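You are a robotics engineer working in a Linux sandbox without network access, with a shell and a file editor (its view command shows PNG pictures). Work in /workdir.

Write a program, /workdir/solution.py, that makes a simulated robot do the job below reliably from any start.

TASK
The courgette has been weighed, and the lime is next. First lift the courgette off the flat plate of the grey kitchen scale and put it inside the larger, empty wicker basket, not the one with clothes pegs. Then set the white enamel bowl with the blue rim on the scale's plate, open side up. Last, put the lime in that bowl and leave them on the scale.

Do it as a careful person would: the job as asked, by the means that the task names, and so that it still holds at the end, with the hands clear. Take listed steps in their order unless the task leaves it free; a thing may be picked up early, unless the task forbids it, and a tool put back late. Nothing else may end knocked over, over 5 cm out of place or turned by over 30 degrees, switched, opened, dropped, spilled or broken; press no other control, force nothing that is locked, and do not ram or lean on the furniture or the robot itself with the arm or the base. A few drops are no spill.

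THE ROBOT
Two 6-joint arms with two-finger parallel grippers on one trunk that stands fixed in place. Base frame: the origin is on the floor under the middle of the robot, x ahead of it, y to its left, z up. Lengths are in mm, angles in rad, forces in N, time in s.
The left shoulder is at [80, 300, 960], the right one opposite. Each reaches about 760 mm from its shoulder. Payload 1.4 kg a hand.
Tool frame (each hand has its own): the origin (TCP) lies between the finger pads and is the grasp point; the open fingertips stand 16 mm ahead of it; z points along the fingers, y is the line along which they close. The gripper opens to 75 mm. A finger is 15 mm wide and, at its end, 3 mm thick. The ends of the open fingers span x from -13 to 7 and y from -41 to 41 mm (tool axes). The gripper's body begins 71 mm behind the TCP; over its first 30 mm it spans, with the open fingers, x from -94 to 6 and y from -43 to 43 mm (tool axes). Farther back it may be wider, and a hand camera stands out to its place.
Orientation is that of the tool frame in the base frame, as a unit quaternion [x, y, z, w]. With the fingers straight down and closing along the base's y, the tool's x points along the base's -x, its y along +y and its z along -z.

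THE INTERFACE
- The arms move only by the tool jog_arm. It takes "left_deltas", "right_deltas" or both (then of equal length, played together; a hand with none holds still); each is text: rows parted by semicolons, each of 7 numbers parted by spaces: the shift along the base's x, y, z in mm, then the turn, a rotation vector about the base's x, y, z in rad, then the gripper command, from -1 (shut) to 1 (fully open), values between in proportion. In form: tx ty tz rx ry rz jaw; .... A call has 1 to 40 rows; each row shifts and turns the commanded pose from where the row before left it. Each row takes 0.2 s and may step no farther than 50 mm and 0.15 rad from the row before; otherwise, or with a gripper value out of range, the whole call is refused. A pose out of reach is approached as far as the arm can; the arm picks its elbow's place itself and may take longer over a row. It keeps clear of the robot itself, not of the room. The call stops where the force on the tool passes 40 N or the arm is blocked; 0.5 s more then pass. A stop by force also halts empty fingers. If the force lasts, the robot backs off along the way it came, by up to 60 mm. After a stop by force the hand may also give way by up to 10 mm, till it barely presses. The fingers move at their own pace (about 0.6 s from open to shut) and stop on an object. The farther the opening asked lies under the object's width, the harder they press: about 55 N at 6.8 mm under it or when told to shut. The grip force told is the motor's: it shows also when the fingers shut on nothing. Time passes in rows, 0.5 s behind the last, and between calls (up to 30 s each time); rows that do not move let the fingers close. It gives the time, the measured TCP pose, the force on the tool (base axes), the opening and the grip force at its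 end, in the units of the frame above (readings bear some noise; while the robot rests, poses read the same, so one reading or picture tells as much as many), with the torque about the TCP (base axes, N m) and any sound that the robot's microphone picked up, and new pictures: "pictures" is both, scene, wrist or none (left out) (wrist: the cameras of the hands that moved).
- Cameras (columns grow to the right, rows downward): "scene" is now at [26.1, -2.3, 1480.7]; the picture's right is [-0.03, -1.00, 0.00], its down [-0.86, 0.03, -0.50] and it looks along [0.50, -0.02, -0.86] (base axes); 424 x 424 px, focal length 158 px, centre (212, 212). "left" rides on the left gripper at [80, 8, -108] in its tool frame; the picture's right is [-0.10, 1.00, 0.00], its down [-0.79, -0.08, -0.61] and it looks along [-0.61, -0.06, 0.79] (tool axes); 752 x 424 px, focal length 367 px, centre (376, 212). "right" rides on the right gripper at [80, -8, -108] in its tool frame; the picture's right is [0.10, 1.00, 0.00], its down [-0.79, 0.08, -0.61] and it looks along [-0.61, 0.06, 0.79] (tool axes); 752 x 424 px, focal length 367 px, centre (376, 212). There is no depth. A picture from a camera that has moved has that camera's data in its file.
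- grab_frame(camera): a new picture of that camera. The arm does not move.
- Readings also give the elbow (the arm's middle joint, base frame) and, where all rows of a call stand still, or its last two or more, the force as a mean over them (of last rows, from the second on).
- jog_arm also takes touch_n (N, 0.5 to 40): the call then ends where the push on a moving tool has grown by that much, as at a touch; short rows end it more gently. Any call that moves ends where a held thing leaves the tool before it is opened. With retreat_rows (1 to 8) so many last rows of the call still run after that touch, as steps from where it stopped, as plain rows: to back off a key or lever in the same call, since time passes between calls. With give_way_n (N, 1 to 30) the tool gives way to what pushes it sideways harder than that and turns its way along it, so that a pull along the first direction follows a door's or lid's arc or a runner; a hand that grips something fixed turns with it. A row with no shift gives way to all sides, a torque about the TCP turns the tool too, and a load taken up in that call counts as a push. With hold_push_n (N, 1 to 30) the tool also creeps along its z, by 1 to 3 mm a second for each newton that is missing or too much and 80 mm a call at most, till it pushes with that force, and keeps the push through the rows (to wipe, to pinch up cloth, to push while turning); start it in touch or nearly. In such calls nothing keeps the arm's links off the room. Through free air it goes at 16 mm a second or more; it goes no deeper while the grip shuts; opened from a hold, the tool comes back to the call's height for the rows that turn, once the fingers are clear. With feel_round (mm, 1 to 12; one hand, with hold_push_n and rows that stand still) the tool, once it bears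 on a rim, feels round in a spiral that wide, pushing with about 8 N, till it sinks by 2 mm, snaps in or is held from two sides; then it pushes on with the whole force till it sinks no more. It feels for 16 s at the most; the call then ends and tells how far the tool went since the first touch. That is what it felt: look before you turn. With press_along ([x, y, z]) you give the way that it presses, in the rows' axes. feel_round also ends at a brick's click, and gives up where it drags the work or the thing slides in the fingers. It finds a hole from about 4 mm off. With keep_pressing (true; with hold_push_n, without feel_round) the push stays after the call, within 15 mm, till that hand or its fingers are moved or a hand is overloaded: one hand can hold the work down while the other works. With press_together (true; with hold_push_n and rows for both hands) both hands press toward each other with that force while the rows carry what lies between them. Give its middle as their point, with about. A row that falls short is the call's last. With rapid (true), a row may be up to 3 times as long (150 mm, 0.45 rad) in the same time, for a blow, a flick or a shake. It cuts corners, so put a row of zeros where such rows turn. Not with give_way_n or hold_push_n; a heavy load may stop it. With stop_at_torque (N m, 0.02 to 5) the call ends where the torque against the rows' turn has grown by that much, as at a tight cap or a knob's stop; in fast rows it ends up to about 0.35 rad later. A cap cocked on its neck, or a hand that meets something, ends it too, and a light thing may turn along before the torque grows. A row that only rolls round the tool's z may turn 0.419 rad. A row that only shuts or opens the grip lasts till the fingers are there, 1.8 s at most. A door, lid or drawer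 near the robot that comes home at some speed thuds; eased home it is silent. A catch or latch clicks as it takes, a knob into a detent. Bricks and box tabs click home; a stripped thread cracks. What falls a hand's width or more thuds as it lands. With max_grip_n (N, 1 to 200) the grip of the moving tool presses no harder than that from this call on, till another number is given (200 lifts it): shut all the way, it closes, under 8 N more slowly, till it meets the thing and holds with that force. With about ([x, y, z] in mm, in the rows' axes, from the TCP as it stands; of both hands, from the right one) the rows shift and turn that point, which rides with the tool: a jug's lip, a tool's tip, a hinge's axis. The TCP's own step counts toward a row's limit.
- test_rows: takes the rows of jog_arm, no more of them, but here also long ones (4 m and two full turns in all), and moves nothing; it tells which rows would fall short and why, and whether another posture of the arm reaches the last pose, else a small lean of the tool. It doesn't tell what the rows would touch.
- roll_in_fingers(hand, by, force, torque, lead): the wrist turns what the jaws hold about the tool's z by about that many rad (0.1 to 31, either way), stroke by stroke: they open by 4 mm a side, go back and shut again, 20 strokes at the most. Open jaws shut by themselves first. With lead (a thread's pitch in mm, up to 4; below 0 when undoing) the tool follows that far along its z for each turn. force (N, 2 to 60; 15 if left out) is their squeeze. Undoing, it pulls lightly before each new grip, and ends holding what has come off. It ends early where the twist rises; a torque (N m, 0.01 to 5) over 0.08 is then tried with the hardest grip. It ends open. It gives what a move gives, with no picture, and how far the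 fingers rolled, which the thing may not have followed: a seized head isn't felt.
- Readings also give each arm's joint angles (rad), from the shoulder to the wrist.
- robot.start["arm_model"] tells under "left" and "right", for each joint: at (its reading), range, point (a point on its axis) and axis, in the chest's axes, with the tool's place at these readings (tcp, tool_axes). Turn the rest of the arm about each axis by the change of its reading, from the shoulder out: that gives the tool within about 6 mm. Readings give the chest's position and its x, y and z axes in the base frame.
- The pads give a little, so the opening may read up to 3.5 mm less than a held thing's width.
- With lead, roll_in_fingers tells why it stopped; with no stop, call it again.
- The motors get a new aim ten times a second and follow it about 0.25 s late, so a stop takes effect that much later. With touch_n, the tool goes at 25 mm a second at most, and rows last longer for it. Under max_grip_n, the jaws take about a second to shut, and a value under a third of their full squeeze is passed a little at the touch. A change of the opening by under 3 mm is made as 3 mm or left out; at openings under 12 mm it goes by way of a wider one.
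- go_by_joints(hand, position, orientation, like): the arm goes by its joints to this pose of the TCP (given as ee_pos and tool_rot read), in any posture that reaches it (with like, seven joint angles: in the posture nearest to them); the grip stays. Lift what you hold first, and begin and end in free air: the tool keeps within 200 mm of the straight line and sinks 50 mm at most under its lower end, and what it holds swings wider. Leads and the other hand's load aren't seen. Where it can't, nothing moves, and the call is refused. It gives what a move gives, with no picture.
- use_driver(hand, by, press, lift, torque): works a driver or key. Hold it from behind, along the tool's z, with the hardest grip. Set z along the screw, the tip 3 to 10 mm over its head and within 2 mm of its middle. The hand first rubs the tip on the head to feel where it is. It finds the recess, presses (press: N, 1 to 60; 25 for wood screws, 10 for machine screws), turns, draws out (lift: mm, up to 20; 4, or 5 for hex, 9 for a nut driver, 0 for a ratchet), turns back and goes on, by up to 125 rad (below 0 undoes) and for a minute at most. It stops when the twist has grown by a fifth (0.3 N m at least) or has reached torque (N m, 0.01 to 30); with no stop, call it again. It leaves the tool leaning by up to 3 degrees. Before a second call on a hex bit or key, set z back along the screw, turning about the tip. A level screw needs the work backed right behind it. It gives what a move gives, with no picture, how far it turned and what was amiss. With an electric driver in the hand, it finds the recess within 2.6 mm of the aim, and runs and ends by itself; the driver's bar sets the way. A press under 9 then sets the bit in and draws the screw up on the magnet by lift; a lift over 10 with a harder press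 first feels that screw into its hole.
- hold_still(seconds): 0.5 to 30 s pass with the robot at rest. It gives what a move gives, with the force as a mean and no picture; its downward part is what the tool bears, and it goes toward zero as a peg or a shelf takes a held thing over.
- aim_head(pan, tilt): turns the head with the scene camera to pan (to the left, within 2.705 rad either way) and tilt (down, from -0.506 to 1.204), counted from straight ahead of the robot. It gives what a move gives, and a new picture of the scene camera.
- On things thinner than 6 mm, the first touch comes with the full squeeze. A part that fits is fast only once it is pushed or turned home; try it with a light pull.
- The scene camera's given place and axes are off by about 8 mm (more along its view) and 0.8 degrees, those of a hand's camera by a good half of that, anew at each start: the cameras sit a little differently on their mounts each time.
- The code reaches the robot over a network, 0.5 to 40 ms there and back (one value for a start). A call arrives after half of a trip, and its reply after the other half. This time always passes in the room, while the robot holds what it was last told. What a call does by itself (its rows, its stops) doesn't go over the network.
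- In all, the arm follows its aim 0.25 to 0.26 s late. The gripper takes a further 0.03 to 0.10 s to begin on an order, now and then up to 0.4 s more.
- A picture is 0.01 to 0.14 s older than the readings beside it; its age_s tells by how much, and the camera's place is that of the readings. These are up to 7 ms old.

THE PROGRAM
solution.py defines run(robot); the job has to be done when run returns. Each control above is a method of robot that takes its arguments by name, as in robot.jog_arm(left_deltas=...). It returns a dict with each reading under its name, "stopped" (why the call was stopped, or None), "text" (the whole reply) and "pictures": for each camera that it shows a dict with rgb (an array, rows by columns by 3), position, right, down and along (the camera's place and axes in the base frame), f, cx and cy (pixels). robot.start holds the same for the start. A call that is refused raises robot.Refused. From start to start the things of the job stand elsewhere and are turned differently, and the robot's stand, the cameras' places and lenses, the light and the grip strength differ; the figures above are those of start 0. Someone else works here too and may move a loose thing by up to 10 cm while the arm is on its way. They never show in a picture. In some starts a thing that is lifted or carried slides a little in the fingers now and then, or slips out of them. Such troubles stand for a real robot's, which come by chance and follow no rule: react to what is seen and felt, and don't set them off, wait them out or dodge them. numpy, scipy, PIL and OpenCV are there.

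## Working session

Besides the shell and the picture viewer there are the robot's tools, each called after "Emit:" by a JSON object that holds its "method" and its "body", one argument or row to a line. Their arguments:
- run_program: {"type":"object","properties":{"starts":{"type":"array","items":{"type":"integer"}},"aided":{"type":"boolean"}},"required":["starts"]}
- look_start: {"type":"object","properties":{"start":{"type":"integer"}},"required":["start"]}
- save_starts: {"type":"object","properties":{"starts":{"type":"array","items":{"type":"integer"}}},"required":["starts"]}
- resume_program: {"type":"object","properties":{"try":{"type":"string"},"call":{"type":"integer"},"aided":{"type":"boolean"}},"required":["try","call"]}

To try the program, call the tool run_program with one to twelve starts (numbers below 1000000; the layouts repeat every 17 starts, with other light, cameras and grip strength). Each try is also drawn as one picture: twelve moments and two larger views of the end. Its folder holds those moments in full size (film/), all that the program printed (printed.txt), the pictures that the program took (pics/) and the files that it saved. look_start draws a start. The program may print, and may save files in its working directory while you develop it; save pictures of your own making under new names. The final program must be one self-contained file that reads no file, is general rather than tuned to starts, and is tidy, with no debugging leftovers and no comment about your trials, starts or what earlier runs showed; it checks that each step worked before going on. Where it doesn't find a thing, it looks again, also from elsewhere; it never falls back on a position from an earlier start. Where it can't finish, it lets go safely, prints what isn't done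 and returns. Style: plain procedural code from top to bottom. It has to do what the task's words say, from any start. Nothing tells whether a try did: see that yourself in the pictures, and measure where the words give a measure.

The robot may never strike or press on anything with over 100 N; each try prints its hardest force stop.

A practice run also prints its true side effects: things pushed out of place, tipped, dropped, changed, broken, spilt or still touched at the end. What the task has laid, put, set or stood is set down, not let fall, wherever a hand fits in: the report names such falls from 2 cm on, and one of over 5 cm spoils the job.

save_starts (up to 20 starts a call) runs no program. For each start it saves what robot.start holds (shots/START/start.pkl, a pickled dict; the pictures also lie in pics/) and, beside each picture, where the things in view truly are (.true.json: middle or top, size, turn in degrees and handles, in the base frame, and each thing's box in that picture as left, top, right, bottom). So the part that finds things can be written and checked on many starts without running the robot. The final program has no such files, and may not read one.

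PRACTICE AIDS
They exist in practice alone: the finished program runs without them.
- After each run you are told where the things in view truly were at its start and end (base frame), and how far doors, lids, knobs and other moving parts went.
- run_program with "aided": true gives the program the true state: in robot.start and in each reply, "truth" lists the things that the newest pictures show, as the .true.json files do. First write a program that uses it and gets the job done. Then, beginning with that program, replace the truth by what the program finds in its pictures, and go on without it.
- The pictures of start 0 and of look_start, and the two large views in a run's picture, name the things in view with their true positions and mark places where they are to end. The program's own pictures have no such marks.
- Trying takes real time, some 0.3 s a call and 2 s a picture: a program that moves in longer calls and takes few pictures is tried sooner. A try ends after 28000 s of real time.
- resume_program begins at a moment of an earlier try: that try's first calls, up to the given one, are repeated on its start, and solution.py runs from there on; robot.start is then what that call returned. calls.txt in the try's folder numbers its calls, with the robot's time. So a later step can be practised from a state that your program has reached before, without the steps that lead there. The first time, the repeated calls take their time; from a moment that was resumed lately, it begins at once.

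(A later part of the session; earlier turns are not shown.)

```bash
cd /workdir; wc -l src/*.py solution.py; cat dev.sh final.sh s.sh; cat src/a_head.py src/b_geom.py
```

```text
    97 src/a_head.py
   193 src/b_geom.py
   200 src/c_see.py
   165 src/d_plan.py
    74 src/dev_log.py
   170 src/e_move.py
   248 src/f_look.py
   234 src/g_task.py
  1381 solution.py
  2762 total
cd /workdir; cat src/{a_head,b_geom,c_see,d_plan,e_move,f_look,g_task,dev_log}.py > solution.py
cd /workdir; cat src/{a_head,b_geom,c_see,d_plan,e_move,f_look,g_task}.py > solution.py
python summ.py $1 | tr -d '\n' | sed "s/$1_/\n/g; s/  */ /g"; echo; cat runs/$1_start*/printed.txt
"""Courgette from the scale into the big basket, bowl onto the scale, lime into the bowl.

The head camera finds the things by fitting their outlines, and checks each step before the next
one begins. From the hands' pictures the program learns how far the joints and the head camera
are off, and so corrects its aim.

Lengths are in mm. A pose is a pair (position, rotation matrix) in the base frame; most
geometry functions also take whole arrays of poses, so that many candidates are judged at once.
`things` maps names to poses, and `arm` is a dict with the state of one arm (see new_arm).
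"""
import cv2
import numpy as np
from numpy.lib.stride_tricks import sliding_window_view
from scipy.linalg import block_diag
from scipy.ndimage import maximum_filter1d
from scipy.spatial.transform import Rotation

X, Y, Z = np.eye(3)
ORIGIN = np.zeros(3), np.eye(3)
rad = np.radians

# The job: what goes where, in this order.
GOAL = {"courgette": "basket", "bowl": "scale", "lime": "bowl"}
TRIES = 7
HAND_OVER_COST = 35.0

# The room and the things. A thing's origin is its middle and its x axis its length.
WORKTOP = 925.0
WORK_AREA = np.array([600.0, 0.0]), 240, 660            # middle, half depth, half width
HALF_HEIGHT = {"scale": 9.0, "basket": 40.0, "bowl": 35.5, "lime": 23.0, "courgette": 23.0}
FLOOR = {"scale": 18.0, "basket": 6.0, "bowl": 5.0}     # height of what it carries, over its foot
PLATE = np.array([18.0, 0.0, 9.0])                      # middle of the plate, from the scale's
TALLEST = 2 * max(HALF_HEIGHT.values())
BOWL_RIM, BOWL_FOOT, BOWL_LEAN = 81.0, 57.0, rad(20)

# Their looks: round things as (x, radius) of balls in a row, the others as level edges
# (half length, half width, corner radius, z).
BODY = {"lime": [(-9, 20.5), (0, 24.0), (9, 20.5)],
        "courgette": [(-83, 20.0), *[(x, 20.8 - 0.02 * x) for x in range(-70, 71, 14)], (82, 15.0), (95, 9.0)]}
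TOP_EDGE = {"scale": (111, 86, 15, 9), "basket": (118, 89, 35, 41), "bowl": (85, 85, 85, 35)}
FOOT_EDGE = {"basket": (100, 70, 30, -38), "bowl": (62, 62, 62, -32)}
BLUE_LINE = (82, 82, 82, 33)
COLOUR = {"basket": "wicker", "bowl": "light", "scale": "light", "courgette": "green", "lime": "green"}
YAWS = {"basket": rad(np.arange(0, 180, 10)), "scale": rad(np.arange(-30, 31, 10)), "bowl": [0.0],
        "courgette": rad(np.arange(0, 360, 10)), "lime": rad([0, 60, 120])}
LEAST_MERIT = {"basket": 0.45, "bowl": 0.5, "scale": 0.35, "courgette": 0.33, "lime": 0.35}

# Looking.
HEAD_VIEWS = [(0.0, 0.75), (0.55, 0.65), (-0.55, 0.65)]
LOOK_FAR, LOOK_NEAR = 75.0, 42.0                        # how far short of a grasp the hand looks
OVERLOOK = np.array([-40.0, 0.0, 165.0])                # where the hand sees a whole thing best
SPOKES = np.array([v / np.linalg.norm(v) for v in np.mgrid[-1:2, -1:2, -1:2].reshape(3, -1).T if v.any()])

# Learning. Each slot of the belief has six unknowns: an arm's joint errors, or else a shift along
# x, y, z and a turn about them. A doubt is the covariance of six such numbers.
SLOT = {name: slice(6 * i, 6 * i + 6) for i, name in enumerate(["head", "left", "right", *COLOUR])}
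MOUNT_DOUBT = np.diag([4.5, 4.5, 7, 0.008, 0.008, 0.008]) ** 2
JOINT_DOUBT = np.diag(rad([1, 1.1, 1.5, 2, 1.7, 1.7])) ** 2
SEARCH_DOUBT = np.diag([12, 12, 10, 0.003, 0.003, 0.3]) ** 2
LOST_DOUBT = np.diag([25, 25, 12, 0.12, 0.12, 0.25]) ** 2
HELD_DOUBT = np.diag([3, 3, 3, 0.04, 0.04, 0.04]) ** 2
HEAD_NOISE = {"basket": [3, 3, 1, 0.01, 0.01, 0.025], "bowl": [6, 4, 1, 0.01, 0.01, 0.01],
              "scale": [2.5, 2.5, 1, 0.005, 0.005, 0.015], "courgette": [4, 4, 2, 0.01, 0.01, 0.05],
              "lime": [3, 3, 2, 0.01, 0.01, 0.4]}
HAND_NOISE = {"basket": [3, 3, 3, 0.015, 0.015, 0.015], "bowl": [2.5, 2.5, 2.5, 0.015, 0.015, 0.015],
              "scale": [2.5, 2.5, 2.5, 0.008, 0.008, 0.008], "courgette": [10, 2, 2, 0.1, 0.04, 0.03],
              "lime": [2, 2, 2, 0.1, 0.1, 0.1]}

# The arms: joints are swing, shoulder, elbow, wrist pitch, wrist yaw and roll.
SIDE = {"left": 1, "right": -1}
UPPER_ARM, FOREARM, WRIST, ELBOW_CRANK = 264.0, 252.2, 74.0, 0.2402
TOOL = np.array([44.0, 0.0, 166.2])
FINGERS_DOWN = np.diag([-1.0, 1.0, -1.0])
JOINT_LOW = np.array([-2.5, -1.5, ELBOW_CRANK + 0.25, -1.52, -1.52, -2.04])
JOINT_HIGH = np.array([2.5, 2.0, 3.0, 1.52, 1.52, 2.04])
RAISE = np.array([0.0, -1.0, 0.0, 0.0, 0.0, 0.0])       # the shoulder alone lifts the hand
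PARKED = np.array([1.3, -0.2, 1.7, 0.9, 0.0, 0.0])      # swung aside, out of the head's view
HEADROOM = 24.0                                         # room kept to everything while travelling
HANG = 65.0                                             # how far the courgette's end sinks if it swivels

# The hand as balls in the tool frame: (x, z, radius) for a finger, (x, y, z, radius) for the rest.
FINGER = [(4, 14.5, 1.5), (-5, 14.5, 1.5), (4, 0, 3), (-13, 0, 3), (3, -15, 4), (-28, -15, 4),
          (1, -30, 6), (-24, -30, 6), (-48, -30, 6), (-1, -45, 8), (-40, -45, 8), (-72, -45, 8),
          (-3, -58, 10), (-45, -58, 10), (-90, -58, 10)]
PALM = [(x, y, -80, 12) for x in (-6, -44, -84) for y in (-32, 0, 32)]
MOTOR = [(-44, 0, z, 31) for z in (-110, -140, -170)]
CAMERA = [(84, 0, -113, 21)] + [(x, 0, -114, 8) for x in (58, 42, 26, 10)]
TIPS = 8                                                # so many balls come first as the fingertips
LENS = np.array([80.0, 0.0, -108.0])

# Gripping.
WIDEST = 75.0
OPENING = {"courgette": 75.0, "bowl": 55.0, "lime": 75.0}
RELEASE = {"courgette": 62.0, "bowl": 30.0, "lime": 68.0}
GRIP_FORCE = {"courgette": 22.0, "bowl": 35.0, "lime": 18.0}
HELD_WIDTH = {"courgette": (28.0, 54.0), "bowl": (0.8, 16.0), "lime": (34.0, 64.0)}


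# ---------------------------------------------------------------- geometry

def turn(axis, angle):
    """Rotation matrices about a unit axis."""
    angle = np.asarray(angle, float)[..., None, None]
    cross = np.cross(axis, -np.eye(3))
    return np.eye(3) + np.sin(angle) * cross + (1 - np.cos(angle)) * cross @ cross


def apply(R, vector):
    return np.einsum("...ij,...j->...i", R, vector)


def placed(pose, points):
    """Points given in the frame of a pose, in the outer frame."""
    return pose[0][..., None, :] + points @ np.swapaxes(pose[1], -1, -2)


def compose(outer, inner):
    return outer[0] + apply(outer[1], inner[0]), outer[1] @ inner[1]


def inverse(pose):
    back = np.swapaxes(pose[1], -1, -2)
    return -apply(back, pose[0]), back


def subset(pose, index):
    return pose[0][index], pose[1][index]


def heading(R):
    return np.arctan2(R[1, 0], R[0, 0])


def combinations(*values):
    return [grid.ravel() for grid in np.meshgrid(*values, indexing="ij")]


def unit(vectors):
    return vectors / (np.linalg.norm(vectors, axis=-1, keepdims=True) + 1e-9)


def ramp(value, low, high):
    return np.clip((value - low) / (high - low), 0, 1)


def angle_between(R, other):
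    return np.arccos(np.clip((R * other).sum((-1, -2)) / 2 - 0.5, -1, 1))


def nudged(pose, step):
    """A pose shifted by the first three numbers of a step, and turned by the last three."""
    return pose[0] + step[..., :3], Rotation.from_rotvec(step[..., 3:]).as_matrix() @ pose[1]


def step_between(pose, other):
    turned = Rotation.from_matrix(other[1] @ np.swapaxes(pose[1], -1, -2)).as_rotvec()
    return np.concatenate([other[0] - pose[0], turned], -1)


def arm_base(arm):
    return np.array([60.0, 300.0 * SIDE[arm["hand"]], 960.0])


def bias(arm):
    """How far the joints are believed to stand from their readings."""
    return arm["belief"][arm["hand"]]


def arm_points(arm, q):
    """Shoulder, elbow, wrist pitch joint and wrist yaw joint at joint angles q."""
    upper = np.pi / 2 - q[..., 1]
    fore = upper + ELBOW_CRANK - q[..., 2]
    last = np.pi / 2 - q[..., 1:4].sum(-1)
    slopes = np.stack([0 * upper, upper, fore, last], -1)[..., None]
    outward = turn(Z, q[..., 0])[..., None, :, 0]
    links = np.array([[20.0], [UPPER_ARM], [FOREARM], [WRIST]])
    return arm_base(arm) + np.cumsum(links * (np.cos(slopes) * outward + np.sin(slopes) * Z), -2)


def tool_at(arm, q):
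    R = (turn(Z, q[..., 0]) @ turn(Y, q[..., 1:4].sum(-1) - np.pi) @ turn(X, q[..., 4])
         @ turn(Z, q[..., 5]) @ FINGERS_DOWN)
    return arm_points(arm, q)[..., 3, :] + R @ TOOL, R


def joints_for(arm, pose):
    """Joint angles for tool poses, and by how many mm those stay inside the arm's limits."""
    p, R = pose
    wrist = p - R @ TOOL - arm_base(arm)
    swing = np.arctan2(wrist[..., 1], wrist[..., 0])
    R = turn(Z, -swing) @ R
    yaw = np.arcsin(np.clip(R[..., 1, 2], -1, 1))
    pitch = np.arctan2(-R[..., 0, 2], -R[..., 2, 2])
    R = turn(Y, -pitch) @ R
    roll = np.arctan2(-R[..., 0, 1], -R[..., 0, 0])
    out = np.hypot(wrist[..., 0], wrist[..., 1]) - 20 + WRIST * np.sin(pitch)
    up = wrist[..., 2] + WRIST * np.cos(pitch)
    span = np.hypot(out, up)
    bend = np.arccos(np.clip((span**2 - UPPER_ARM**2 - FOREARM**2) / (2 * UPPER_ARM * FOREARM), -1, 1))
    shoulder = np.arctan2(out, up) - np.arctan2(FOREARM * np.sin(bend), UPPER_ARM + FOREARM * np.cos(bend))
    elbow = bend + ELBOW_CRANK
    q = np.stack([swing, shoulder, elbow, pitch + np.pi - shoulder - elbow, yaw, roll], -1)
    read = q - bias(arm)
    stretch_room = (UPPER_ARM + FOREARM) * (1 - np.cos(np.maximum(read[..., 2] - ELBOW_CRANK, 0) / 2))
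    return q, np.minimum(stretch_room, 300 * (JOINT_HIGH[3:] - abs(read[..., 3:])).min(-1))


def hand_balls(opening):
    fingers = [(x, side * (opening / 2 + r), z, r) for x, z, r in FINGER for side in (-1, 1)]
    return np.array(fingers + PALM + MOTOR + CAMERA, float)


def thing_balls(name):
    """A thing that gets carried, as balls in its own frame."""
    if name == "lime":
        return np.array([(-6, 0, 0, 23), (6, 0, 0, 23)], float)
    if name == "courgette":
        return np.array([(x, 0, 0, 22) for x in range(-82, 60, 20)] + [(78, 0, 0, 15), (98, 0, 0, 7)], float)
    return np.array([(r * np.cos(a), r * np.sin(a), z, 3) for a in rad(np.arange(0, 360, 20))
                     for r, z in ((BOWL_FOOT, -32.5), (BOWL_RIM, 32.5))])


def outside_rectangle(points, half_x, half_y, corner):
    """Signed distance in plan from a rectangle with round corners."""
    u, v = abs(points[..., 0]) - half_x + corner, abs(points[..., 1]) - half_y + corner
    return np.hypot(np.maximum(u, 0), np.maximum(v, 0)) + np.minimum(np.maximum(u, v), 0) - corner


def distance_to(name, pose, points):
    """How far points lie from a thing; of a basket or bowl, from its wall."""
    local = (points - pose[0]) @ pose[1]
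    x, y, z = np.moveaxis(local, -1, 0)
    if name == "scale":
        side, top = outside_rectangle(local, 110, 85, 15), z - 9
        return np.hypot(np.maximum(side, 0), np.maximum(top, 0)) + np.minimum(np.maximum(side, top), 0)
    if name == "basket":
        level = np.clip(z, -40, 33)
        side = outside_rectangle(local, 108 + 0.12 * level, 79 + 0.1 * level, 28)
        return np.hypot(side, np.maximum(z - 33, 0)) - 7
    if name == "bowl":
        out, up, flare = np.hypot(x, y) - BOWL_FOOT, z + 33, BOWL_RIM - BOWL_FOOT
        along = np.clip((out * flare + up * 66) / (flare**2 + 66**2), 0, 1)
        return np.hypot(out - along * flare, up - along * 66) - 3
    behind, ahead = (-6, 6) if name == "lime" else (-82, 82)
    return np.sqrt((x - np.clip(x, behind, ahead))**2 + y**2 + z**2) - 23


def gaps(pose, balls, things, ground=WORKTOP):
    """For each ball at each pose, the room left to the things and to the ground."""
    points = placed(pose, balls[:, :3])
    room = points[..., 2] - ground
    for name, where in things.items():
        room = np.minimum(room, distance_to(name, where, points))
    return room - balls[:, 3]


def without(things, *names):
    return {name: pose for name, pose in things.items() if name not in names}


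def lies_over(points, name, pose, margin=0):
    """Whether points lie, in plan, over the scale or over the floor of the basket or bowl."""
    local = (points - pose[0]) @ pose[1]
    shape = {"scale": (110, 85, 20), "basket": (100, 70, 20), "bowl": [BOWL_RIM - 15] * 3}[name]
    return outside_rectangle(local, *shape) < margin


def support(name, points, things):
    """Height of what a thing would bear on at these places."""
    height = np.full(points.shape[:-1], WORKTOP)
    for carrier in {"courgette": ("scale", "basket"), "bowl": ("scale",), "lime": FLOOR}.get(name, ()):
        if carrier in things:
            pose = things[carrier]
            if (name, carrier) == ("courgette", "basket"):
                height[lies_over(points, carrier, pose, 24)] = pose[0][2] + HALF_HEIGHT[carrier]
            height[lies_over(points, carrier, pose)] = pose[0][2] - HALF_HEIGHT[carrier] + FLOOR[carrier]
    return height


def rested(name, pose, things):
    """Level poses lowered onto whatever is there; the courgette tilts if it bridges two heights."""
    p, R = pose
    if name != "courgette":
        return p * [1, 1, 0] + (support(name, p, things) + HALF_HEIGHT[name])[..., None] * Z, R
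    behind, ahead = combinations(*[np.arange(75, 0, -20)] * 2)
    low, high = [support(name, placed(pose, np.outer(along, X)), things) for along in (-behind, ahead)]
    slopes = (high - low) / (behind + ahead)
    heights = low + slopes * behind
    slope = np.take_along_axis(slopes, heights.argmax(-1)[..., None], -1)[..., 0]
    return p * [1, 1, 0] + (heights.max(-1) + HALF_HEIGHT[name])[..., None] * Z, R @ turn(Y, -np.arctan(slope))
```

```bash
cd /workdir; cat src/c_see.py
```

```text
# ---------------------------------------------------------------- fitting outlines to pictures

def colour_maps(rgb):
    """How green, wicker-coloured, blue and light each pixel is, with the colour cast taken out."""
    image = cv2.GaussianBlur(rgb.astype(np.float32), (0, 0), 0.6) + 1
    top = image.max(-1)
    grey = image[(np.ptp(image, axis=-1) <= 0.35 * top) & (top > 25) & (top < 240)]
    if len(grey):
        image /= np.median(grey / grey.mean(1, keepdims=True), 0)
    r, g, b = np.moveaxis(image, -1, 0)
    bright = cv2.dilate(np.maximum(r, g), cv2.getStructuringElement(cv2.MORPH_ELLIPSE, (5, 5))) + 10
    green = ramp(np.minimum(g - 0.65 * r - 0.35 * b, g - b) / bright, 0.04, 0.3)
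    wicker = ramp(np.minimum(r - b, 2 * (g - b)) / bright, 0.08, 0.33) * (1 - green)
    blue = ramp((b - np.maximum(r, g)) / (b + 10), 0.02, 0.3)
    light = np.log(image.min(-1) * (1 - 0.8 * wicker) + 12) / 0.6
    return {"green": green, "wicker": wicker, "blue": blue, "light": light}


def view_of(picture, near):
    """A picture made ready for fitting; `near` for that of a hand."""
    view = {key: picture[key] for key in ("f", "cx", "cy")} | colour_maps(picture["rgb"])
    camera = np.array(picture["position"]), np.array([picture["right"], picture["down"], picture["along"]]).T
    return view | {"near": near, "camera": camera, "hidden": np.zeros(picture["rgb"].shape[:2], np.uint8)}


def project(view, points):
    """Columns, rows and depths of points in a picture."""
    x, y, depth = np.moveaxis((points - view["camera"][0]) @ view["camera"][1], -1, 0)
    zoom = view["f"] / np.maximum(depth, 10)
    return view["cx"] - 0.5 + x * zoom, view["cy"] - 0.5 + y * zoom, depth


def end_on(view, pose):
    """The cosine of the angle between a thing's length and the line of sight."""
    return abs((unit(pose[0] - view["camera"][0]) * pose[1][..., 0]).sum(-1))


def hide(view, pose, balls, margin):
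    """The view with what a convex group of balls covers marked as unknown."""
    corners = (balls[:, None, :3] + (balls[:, None, 3:] + margin) * SPOKES).reshape(-1, 3)
    column, row, depth = project(view, placed(pose, corners))
    hidden = view["hidden"].copy()
    if (depth > 10).any():
        cv2.fillConvexPoly(hidden, cv2.convexHull(np.c_[column, row][depth > 10].astype(np.int32)), 1)
    return view | {"hidden": hidden}


def covered_by(view, name, pose, margin=0):
    """The pixels that a thing would cover."""
    return hide(view | {"hidden": 0 * view["hidden"]}, pose, thing_balls(name), margin)["hidden"] > 0


def hide_others(view, name, things):
    """Hide the things that may cover this one, or be taken for a part of it."""
    for other in {"scale": ("bowl", "courgette"), "courgette": ("lime",), "lime": ("courgette",)}.get(name, ()):
        if other in things:
            view = hide(view, things[other], thing_balls(other), 4)
    if name in BODY and "basket" in things:
        top, foot = [np.c_[ring(*edge["basket"])[0], np.zeros(48)] for edge in (TOP_EDGE, FOOT_EDGE)]
        whole, mouth = [hide(view, things["basket"], edge, 0)["hidden"]
                        for edge in (np.vstack([top, foot]), top * [0.88, 0.84, 1, 1])]
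        view = view | {"hidden": view["hidden"] | (whole > mouth)}
    return view


def ring(half_x, half_y, corner, z, count=48):
    """Evenly spaced points round a level rectangle with round corners, and its direction there."""
    angles = rad(np.arange(0.5, 361))
    arcs = np.c_[np.cos(angles), np.sin(angles)]
    line = np.sign(arcs) * [half_x - corner, half_y - corner] + corner * arcs
    run = np.r_[0, np.cumsum(np.linalg.norm(np.diff(line, axis=0), axis=1))]
    x, y, angle = [np.interp(np.arange(count) / count * run[-1], run, part) for part in (*line.T, angles)]
    return np.c_[x, y, np.full(count, z)], np.c_[-np.sin(angle), np.cos(angle), np.zeros(count)]


def round_outline(name, eye):
    """The sides and the two ends of a row of balls, seen from the eye."""
    balls, cap = np.array(BODY[name]), np.arange(-75, 76, 25)
    index = np.r_[np.tile(np.arange(len(balls)), 2), np.repeat([0, -1], len(cap))]
    angle = rad(np.r_[np.repeat([90, -90], len(balls)), cap + 180, cap])[:, None]
    centres, radius = balls[index, :1] * X, balls[index, 1:]
    back = unit(eye - centres)
    side = unit(np.cross(back, X))
    sine = np.minimum(radius / np.linalg.norm(eye - centres, axis=-1, keepdims=True), 0.9)
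    outward = np.sqrt(1 - sine**2) * (np.cos(angle) * np.cross(side, back) + np.sin(angle) * side) + sine * back
    return centres + radius * outward, outward


def walled_outline(name, eye):
    """The top edge, or the foot where the outer wall faces the eye."""
    points, along = ring(*TOP_EDGE[name])
    if name in FOOT_EDGE:
        foot, foot_along = ring(*FOOT_EDGE[name])
        facing = ((eye - points) * np.cross(along, points - foot)).sum(-1, keepdims=True) > 0
        points, along = np.where(facing, foot, points), np.where(facing, foot_along, along)
    return points, unit(np.cross(along, eye - points))


def rim_outline(eye):
    """The bowl's blue line. Seen edge-on, its far part is of no use and is put at the eye."""
    points, along = ring(*BLUE_LINE)
    ray = eye - points
    useful = (ray[..., 2:] > 18) | ((ray * np.cross(along, Z)).sum(-1, keepdims=True) > 0)
    return np.where(useful, points, eye), useful * unit(np.cross(along, ray))


def outline(view, name, pose):
    """Points on a thing's outline as the camera would see it, and the way out of it at each."""
    eye = placed(inverse(pose), view["camera"][0][None])
    if name == "bowl" and view["near"]:
        points, outward = rim_outline(eye)
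    else:
        points, outward = round_outline(name, eye) if name in BODY else walled_outline(name, eye)
    return placed(pose, points), outward @ np.swapaxes(pose[1], -1, -2)


def edges(view, name, points, outward, offsets, blur):
    """How well the picture shows the thing's edge at these offsets from points; nan where unknown.

    The filter uses up 2 * blur offsets at either end.
    """
    colour = "blue" if name == "bowl" and view["near"] else COLOUR[name]
    column, row, depth = project(view, points[..., None, :] + offsets[:, None] * outward[..., None, :])
    where = [np.float32(part).reshape(len(points), -1) for part in (np.where(depth > 10, column, -9), row)]
    image = np.where(view["hidden"], np.float32("nan"), view[colour])
    profile = cv2.remap(image, *where, cv2.INTER_LINEAR, borderValue=np.nan).reshape(row.shape)
    steps = np.arange(-2 * blur, 2 * blur + 1) / blur
    kernel = (1 - steps**2 if colour == "blue" else -steps) * np.exp(-steps**2 / 2)
    kernel -= kernel.mean()
    return sliding_window_view(profile, len(kernel), -1) @ (kernel / kernel[kernel > 0].sum())


def refine(view, name, pose, expected, doubt):
    """Pull a pose onto the edges in a picture, held toward the expected one within the doubt.

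    Gives a fit: the pose; the share of the outline that agrees with the picture; as its merit,
    that share less half of the share that is in view and does not agree; and how firmly the
    edges hold the pose, and how they still pull on it.
    """
    pace, coarse = (0.5, 1.0) if view["near"] else (1.2, 1.5)
    spring = np.linalg.inv(doubt)
    for reach in (16, 12, 9, 7, 6, 5, 5):
        points, outward = outline(view, name, pose)
        half = int(reach * coarse / pace)
        strength = edges(view, name, points, outward, pace * np.arange(-half - 6, half + 7), 3)
        in_view, strength = np.isfinite(strength[:, half]), np.nan_to_num(strength)
        best = (strength / (1 + np.linspace(-1, 1, 2 * half + 1)**2)).argmax(-1)
        weight = in_view * ramp(strength[np.arange(len(best)), best], 0.15, 0.5) / (1 + (2 * best / half - 2)**4)
        slopes = np.c_[outward, np.cross(points - pose[0], outward)]
        weighted = slopes.T * weight / (2.5 * coarse)**2
        firmness, pull = weighted @ slopes, weighted @ (best - half) * pace
        step = np.linalg.solve(firmness + spring, pull + spring @ step_between(pose, expected))
        pose = nudged(pose, step)
    return {"pose": pose, "agrees": weight.mean(), "merit": 1.5 * weight.mean() - 0.5 * in_view.mean(),
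            "firmness": firmness, "pull": pull - firmness @ step}


def best_guesses(view, name, guesses, apart):
    """Score all guesses roughly, and give the best few that differ."""
    scores, chosen = [], []
    for part in np.array_split(np.arange(len(guesses[0])), 1 + len(guesses[0]) // 500):
        points, outward = outline(view, name, subset(guesses, part))
        strength = edges(view, name, points[:, ::2], outward[:, ::2], 4.0 * np.arange(-4, 5), 1)
        liking = ramp(np.nan_to_num(strength) * [0.7, 0.9, 1, 0.9, 0.7], 0.1, 0.7).max(-1)
        scores.append(np.maximum(liking, 0.25 * np.isnan(strength[..., 2])).mean(-1))
    scores = np.concatenate(scores)
    while len(chosen) < 8 and scores.max() >= 0:
        p, R = subset(guesses, scores.argmax())
        scores[(np.linalg.norm(guesses[0] - p, axis=1) < apart) & (guesses[1][..., 0] @ R[:, 0] > 0.8)] = -1
        chosen.append((p, R))
    return chosen


def find_in(view, name, things, area):
    """The best fit of a thing that rests somewhere in an area."""
    middle, half_x, half_y = area
    x, y, yaw = combinations(np.arange(-half_x, half_x + 1, 15), np.arange(-half_y, half_y + 1, 15), YAWS[name])
    guesses = rested(name, (np.c_[x + middle[0], y + middle[1], 0 * x], turn(Z, yaw)), things)
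    if name == "courgette":
        # Seen end-on, it would fit any small green patch.
        guesses = subset(guesses, end_on(view, guesses) < 0.88)
    view, doubt = hide_others(view, name, things), SEARCH_DOUBT + LOST_DOUBT * view["near"]
    fits = [refine(view, name, guess, guess, doubt) for guess in best_guesses(view, name, guesses, 20)]
    return max(fits, key=lambda fit: fit["merit"])


def find_near(view, name, pose, doubt):
    """The best fit of a thing that is expected at a pose, within a doubt."""
    guesses = nudged(pose, np.random.default_rng(0).multivariate_normal(np.zeros(6), doubt, 400))
    fits = [refine(view, name, guess, pose, doubt) for guess in [pose, *best_guesses(view, name, guesses, 8)]]
    astray = [step_between(pose, fit["pose"]) for fit in fits]
    return fits[np.argmax([fit["merit"] - 0.006 * step @ np.linalg.solve(doubt, step)
                           for fit, step in zip(fits, astray)])]


def convincing(fit, share):
    """Whether that share of the outline agrees, and most of what is in view."""
    return fit["agrees"] > share and fit["merit"] > 0.6 * fit["agrees"]
```

```bash
cd /workdir; cat src/f_look.py; cat t_nb.py; cat show.py
```

```text
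# ---------------------------------------------------------------- learning from pictures

def new_belief():
    """The errors of the head camera's mount and of the joints, and the doubt about all unknowns."""
    doubt = block_diag(MOUNT_DOUBT, JOINT_DOUBT, JOINT_DOUBT, *[LOST_DOUBT] * len(COLOUR))
    return {"head": np.zeros(6), "left": np.zeros(6), "right": np.zeros(6), "doubt": doubt}


def renew_doubt(belief, name, own, by_head=0.0):
    """Forget what was learnt of a thing: it now has its own doubt, and moves so with the head's errors."""
    carry = np.eye(len(belief["doubt"]))
    carry[SLOT[name]] = 0
    carry[SLOT[name], SLOT["head"]][:3] = by_head
    belief["doubt"] = carry @ belief["doubt"] @ carry.T
    belief["doubt"][SLOT[name], SLOT[name]] += own


def at_rest(view, name, pose, things):
    """A fitted pose, moved along the line of sight to the nearest place where it can rest, and laid as it would."""
    ray, rises = pose[0] - view["camera"][0], np.arange(-60, 61)
    places = pose[0] + np.outer(rises, ray / ray[2])
    poses = rested(name, (places, turn(Z, np.full(len(rises), heading(pose[1])))), things)
    return subset(poses, np.argmin(abs(poses[0][:, 2] - places[:, 2]) + abs(rises) / 2))


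def note(belief, view, name, fit, things):
    """Enter a thing that has been found anew."""
    things[name] = at_rest(view, name, fit["pose"], things)
    if view["near"]:
        renew_doubt(belief, name, LOST_DOUBT / 4)
        return
    eye, axes = view["camera"]
    ray = things[name][0] - eye
    moves = np.c_[axes, np.cross(axes.T, ray).T]
    renew_doubt(belief, name, np.diag(HEAD_NOISE[name]) ** 2, moves - np.outer(ray / ray[2], moves[2]))


def outlook(arm, name, things):
    """How each unknown would shift and turn a thing in the hand's picture, and the doubt this leaves."""
    (middle, axes), tool = things[name], tool_pose(arm)
    moves = 1e4 * step_between(tool, tool_at(arm, joints_now(arm) + 1e-4 * np.eye(6)))
    moves[:, :3] += np.cross(moves[:, 3:], middle - tool[0])
    slopes = np.zeros((6, len(arm["belief"]["doubt"])))
    slopes[:, SLOT[name]], slopes[:, SLOT[arm["hand"]]] = np.eye(6), -moves.T
    noise = block_diag(axes, axes) * HAND_NOISE[name]
    return slopes, slopes @ arm["belief"]["doubt"] @ slopes.T + noise @ noise.T


def learn(arm, name, things, fit):
    """Share out what a fit in the hand's picture shows over all unknowns: a Kalman filter's step."""
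    belief, firmness = arm["belief"], fit["firmness"]
    slopes, doubt = outlook(arm, name, things)
    surprise = step_between(things[name], fit["pose"])
    if surprise @ np.linalg.solve(np.eye(6) + firmness @ doubt, firmness @ surprise) > 25:
        # No error of the robot explains this, so the thing does not lie as it was thought to.
        renew_doubt(belief, name, LOST_DOUBT)
        slopes, doubt = outlook(arm, name, things)
    gain = belief["doubt"] @ slopes.T @ np.linalg.inv(np.eye(6) + firmness @ doubt)
    step = gain @ (firmness @ surprise + fit["pull"])
    belief["doubt"] -= gain @ firmness @ slopes @ belief["doubt"]
    belief["doubt"][SLOT[arm["hand"]], SLOT[arm["hand"]]] += 0.02 * JOINT_DOUBT
    for part in ("head", *SIDE):
        belief[part] = belief[part] + step[SLOT[part]]
    for other in things:
        things[other] = nudged(things[other], step[SLOT[other]])


# ---------------------------------------------------------------- looking

def hide_hand(view, arm, margin):
    """Hide the fingers and the gripper's body."""
    pose, balls, count = tool_pose(arm), hand_balls(opening_now(arm)), 2 * len(FINGER)
    for group in (balls[0:count:2], balls[1:count:2], balls[count:-len(CAMERA)]):
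        view = hide(view, pose, group, margin)
    return view


def head_view(arm, pan_tilt=HEAD_VIEWS[0]):
    """A picture from the head, with this arm hidden."""
    view = view_of(arm["robot"].aim_head(pan=pan_tilt[0], tilt=pan_tilt[1])["pictures"]["scene"], False)
    view["camera"] = compose(view["camera"], nudged(ORIGIN, arm["belief"]["head"]))
    joints = np.vstack([arm_points(arm, joints_now(arm)), placed(tool_pose(arm), np.array(MOTOR)[-1:, :3])])
    links = np.c_[joints, [60, 60, 45, 40, 35]]
    for i in range(len(links) - 1):
        view = hide(view, ORIGIN, links[i:i + 2], 5)
    view = hide(view, tool_pose(arm), np.array(CAMERA, float), 10)
    return hide_hand(view, arm, 10)


def hand_view(arm):
    """A picture from the hand, with its fingers hidden."""
    view = view_of(arm["robot"].grab_frame(camera=arm["hand"])["pictures"][arm["hand"]], True)
    view["mount"] = compose(inverse(tool_at(arm, joints_read(arm))), view["camera"])
    view["camera"] = compose(tool_pose(arm), view["mount"])
    return hide_hand(view, arm, 3)


def resting(arm, things):
    return without(things, arm["held"][0]) if arm["held"] else things


def find_missing(belief, view, things, known):
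    """Add the things that are not found yet and that this view shows."""
    missing = without(COLOUR, *things)
    for name in missing:
        area = (known[name][0], 135, 135) if name in without(known, *GOAL) else WORK_AREA
        fit, least = find_in(view, name, things, area), LEAST_MERIT[name]
        if name == "courgette" and fit["merit"] < least and "basket" in things:
            # In the basket, half of it is behind the wall.
            fit, least = find_in(view, name, things, (things["basket"][0], 30, 30)), 0.08
        if fit["merit"] > least:
            note(belief, view, name, fit, things)
    # These are found more exactly now that it is known what stands on what.
    for name in ("scale", "bowl", "lime"):
        if name in missing and name in things:
            note(belief, view, name, find_in(view, name, things, (things[name][0], 30, 30)), things)


def go_over(arm, point, things):
    """Take the empty hand to where its camera looks steeply down on a point. Gives whether it is there."""
    R, _ = pointing_at(arm, point, np.arange(-110, 111, 20))
    pose, cost, _ = reachable(arm, (point - R @ OVERLOOK, R), 40 * (R @ unit(OVERLOOK - LENS))[:, 2])
    cost = cost + shortfall(gaps(pose, hand_balls(WIDEST), {}).min(-1), 110, 130)
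    return (np.isfinite(cost).any()
            and travel(arm, joints_for(arm, subset(pose, cost.argmin()))[0], things) is not None)


def look_into_basket(arms, things):
    """Find the courgette from above, where the basket's wall neither hides it nor misleads."""
    basket = things["basket"][0]
    middle = basket if "courgette" not in things else (basket + things["courgette"][0]) / 2
    arm = min(arms, key=lambda arm: lever_of(arm, middle))
    if go_over(arm, middle, things):
        check_from_hand(arm, "basket", things)
        view = hand_view(arm)
        fit = find_in(view, "courgette", things, (middle, 120, 120))
        if convincing(fit, 0.25):
            note(arm["belief"], view, "courgette", fit, things)
    park(arm, things)


def survey(arms, known):
    """Find all things with the head; for any that is missing, turn it, then look with the hands."""
    things, belief = {}, arms[0]["belief"]
    for pan_tilt in HEAD_VIEWS:
        if len(things) < len(COLOUR):
            find_missing(belief, head_view(arms[0], pan_tilt), things, known)
    if "basket" in things:
        if is_done("courgette", known, False):
            things["courgette"] = compose(things["basket"], compose(inverse(known["basket"]), known["courgette"]))
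        elif "courgette" not in things or lies_over(things["courgette"][0], "basket", things["basket"], 90):
            look_into_basket(arms, things)
    for arm in arms:
        if len(things) < len(COLOUR):
            for y in (500, 300, 100):
                point = np.array([WORK_AREA[0][0], y * SIDE[arm["hand"]], WORKTOP])
                if len(things) < len(COLOUR) and go_over(arm, point, known | things):
                    find_missing(belief, hand_view(arm), things, known)
            park(arm, known | things)
    return things


def find_again(view, name, things):
    """A convincing fit of a known thing, where it was or not far from there; else None."""
    fit = find_near(hide_others(view, name, things), name, things[name], SEARCH_DOUBT)
    elsewhere = find_in(view, name, things, (things[name][0], 135, 135))
    # Where the old place is only hidden, and not seen to be empty, it takes a far better fit elsewhere.
    if elsewhere["merit"] > fit["merit"] + (0.15 if fit["merit"] < fit["agrees"] - 0.04 else 0.4):
        fit = elsewhere
    return fit if convincing(fit, 0.25) else None


def check_from_head(arm, name, things):
    """What the head camera says of a thing: "there", "moved" (its pose is then renewed) or None.

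    The tall things near the hand are checked as well.
    """
    view, verdicts = check_load(arm, head_view(arm)), {}
    tall = [each for each in ("basket", "bowl") if each in resting(arm, things)
            and np.linalg.norm(things[each][0] - tool_pose(arm)[0]) < 450]
    for each in dict.fromkeys([*tall, name]):
        fit = find_again(view, each, resting(arm, things))
        if fit is not None:
            poses = fit["pose"], at_rest(view, each, fit["pose"], things)
            verdicts[each] = "there" if min(np.linalg.norm(p - things[each][0]) for p, _ in poses) < 18 else "moved"
            if verdicts[each] == "moved":
                note(arm["belief"], view, each, fit, things)
    return verdicts.get(name)


def check_from_hand(arm, name, things):
    """Whether the hand's camera shows a thing. What it shows of it, and of the scale, is learnt from."""
    if name == "bowl":
        too_low = things[name][0][2] + HALF_HEIGHT[name] + 40 - placed(tool_pose(arm), LENS[None])[0, 2]
        if too_low > 5:
            lift(arm, min(too_low, 40) + 12)
    view = check_load(arm, hand_view(arm))
    for each in dict.fromkeys(["scale", name]):
        view["camera"] = compose(tool_pose(arm), view["mount"])
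        clear = hide_others(view, each, resting(arm, things))
        fit = find_near(clear, each, things[each], 2 * outlook(arm, each, things)[1])
        seen = convincing(fit, 0.3 if each in GOAL else 0.17) or fit["agrees"] > 0.45
        if seen:
            learn(arm, each, things, fit)
    return seen


def check_load(arm, view):
    """Look how a held thing sits in the hand now, and give the view with that thing hidden."""
    if not arm["held"]:
        return view
    name = arm["held"][0]
    if name == "courgette":
        check_swivel(arm, view)
    elif view["near"]:
        check_grip(arm, view)
    return hide(view, compose(tool_pose(arm), arm["held"][1]), thing_balls(name), 6 if view["near"] else 12)


def check_grip(arm, view):
    """Renew the pose of the held bowl or lime: it may have slid down or tipped between the pads."""
    name, in_hand = arm["held"]
    tool = tool_pose(arm)
    before, hinge = compose(tool, in_hand), tool[1][:, 1]
    play = np.array([[*np.cross(hinge, before[0] - tool[0]), *hinge], [*Z, 0, 0, 0]]) * [[0.25], [10]]
    firm, loose = [find_near(view, name, before, doubt) for doubt in (HELD_DOUBT, 3 * HELD_DOUBT + play.T @ play)]
    fit = loose if loose["merit"] > max(firm["merit"] + 0.06, 0.38) else firm
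    if fit["agrees"] > 0.15 and fit["merit"] > 0.1:
        arm["held"] = name, compose(inverse(tool), fit["pose"])


def check_swivel(arm, view):
    """Renew the pose of the held courgette if a swivelled or slid one covers far more of the green."""
    name, (middle, axes) = arm["held"]
    tool = tool_pose(arm)
    if end_on(view, compose(tool, (middle, axes))) > 0.95:
        return
    swivel, slid = combinations(rad(np.arange(-80, 81, 10)), np.arange(-75, 76, 15))
    in_hand = compose((0 * Z, turn(Y, swivel)), (middle + np.outer(slid, axes[:, 0]), axes))
    pixel_area = (np.linalg.norm(tool[0] - view["camera"][0]) / view["f"])**2
    worth = pixel_area * np.where(view["hidden"], view["green"], 1.5 * view["green"] - 0.5)
    green = np.array([worth[covered_by(view, name, pose)].sum() for pose in zip(*compose(tool, in_hand))])
    green *= 1 - 0.1 * abs(swivel) - 0.0015 * abs(slid)
    unmoved = len(green) // 2
    if green.max() > max(1000, green[unmoved] / 0.6):
        arm["held"] = name, subset(in_hand, green.argmax())
from lib import *
import lib, copy
from multiprocessing import Pool
cv2.setNumThreads(1)
D=[e for e in load(sys.argv[1]) if e.get('who')=='check_from_head' and any(f['kind']=='any' for f in e['fits'])]
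def one(i):
    e=D[i]; f=[f for f in e['fits'] if f['kind']=='any'][-1]; th=copy.deepcopy(f['args'][0]); old=dict(th)
    class Rb:
        def aim_head(s,**k): return {'pictures':{'scene':e['pic']}}
    arm=dict(copy.deepcopy(e['arm']),reading=e['reading'],robot=Rb())
    check_from_head(arm,f['name'],th)
    return [(e['id'],n[:2],'for',f['name'][:2],(th[n][0]-old[n][0]).round().astype(int).tolist(),(th[n][0]-tp(e,n)[0]).round().astype(int).tolist() if n in e['true'] else '') for n in th if n!=f['name'] and th[n] is not old[n]]
with Pool(2) as P: R=P.map(one,range(len(D)))
print(len(D))
for r in R:
    for x in r: print(*x)
from lib import *
def draw(e,k=1.0):
    near=e['kind']=='close'; v=view_of(e['pic'],near)
    im=e['pic']['rgb'][...,::-1].copy(); o=(0,0)
    h=np.unpackbits(e['fits'][-1]['hidden'])[:im.shape[0]*im.shape[1]].reshape(im.shape[:2]).astype(np.uint8) if e['fits'] else np.zeros(im.shape[:2],np.uint8)
    if not near: o=(40,130); im=im[130:330,40:394]; h=h[130:330,40:394]; k=2.12*k
    im=cv2.resize(im,None,fx=k,fy=k,interpolation=cv2.INTER_CUBIC); h=cv2.resize(h,im.shape[1::-1],interpolation=cv2.INTER_NEAREST)
    cv2.drawContours(im,cv2.findContours(h,cv2.RETR_LIST,cv2.CHAIN_APPROX_NONE)[0],-1,(255,120,0),1)
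    t=''
    for f in e['fits']:
        v['camera']=f['camera']
        if f['who']=='check_grip': dots(im,v,f['name'],f['args'][0],(0,255,255),k,o,1.5)
        dots(im,v,f['name'],f['fit']['pose'],(0,0,255) if f['who']!='check_grip' else (255,0,255),k,o,2 if near else 1)
        t+=' %s %.2f'%(f['name'][:2],f['fit']['merit'])
    return label(im,e['id']+t)
if __name__=='__main__':
    ims=[]
    if sys.argv[1]=='grip':
        for e in load(sys.argv[3]):
            if any(f['who']=='check_grip' and f['name']==sys.argv[2] for f in e['fits']): ims.append(draw(e,.56))
        sheet(ims[:12],3)
    else:
        for a in sys.argv[1:]:
            r,s,i=a.replace('s','.').split('.'); ims.append(draw(load(f'runs/{r}_start{s}/log.pkl')[int(i)],0.85))
        sheet(ims,2)
```

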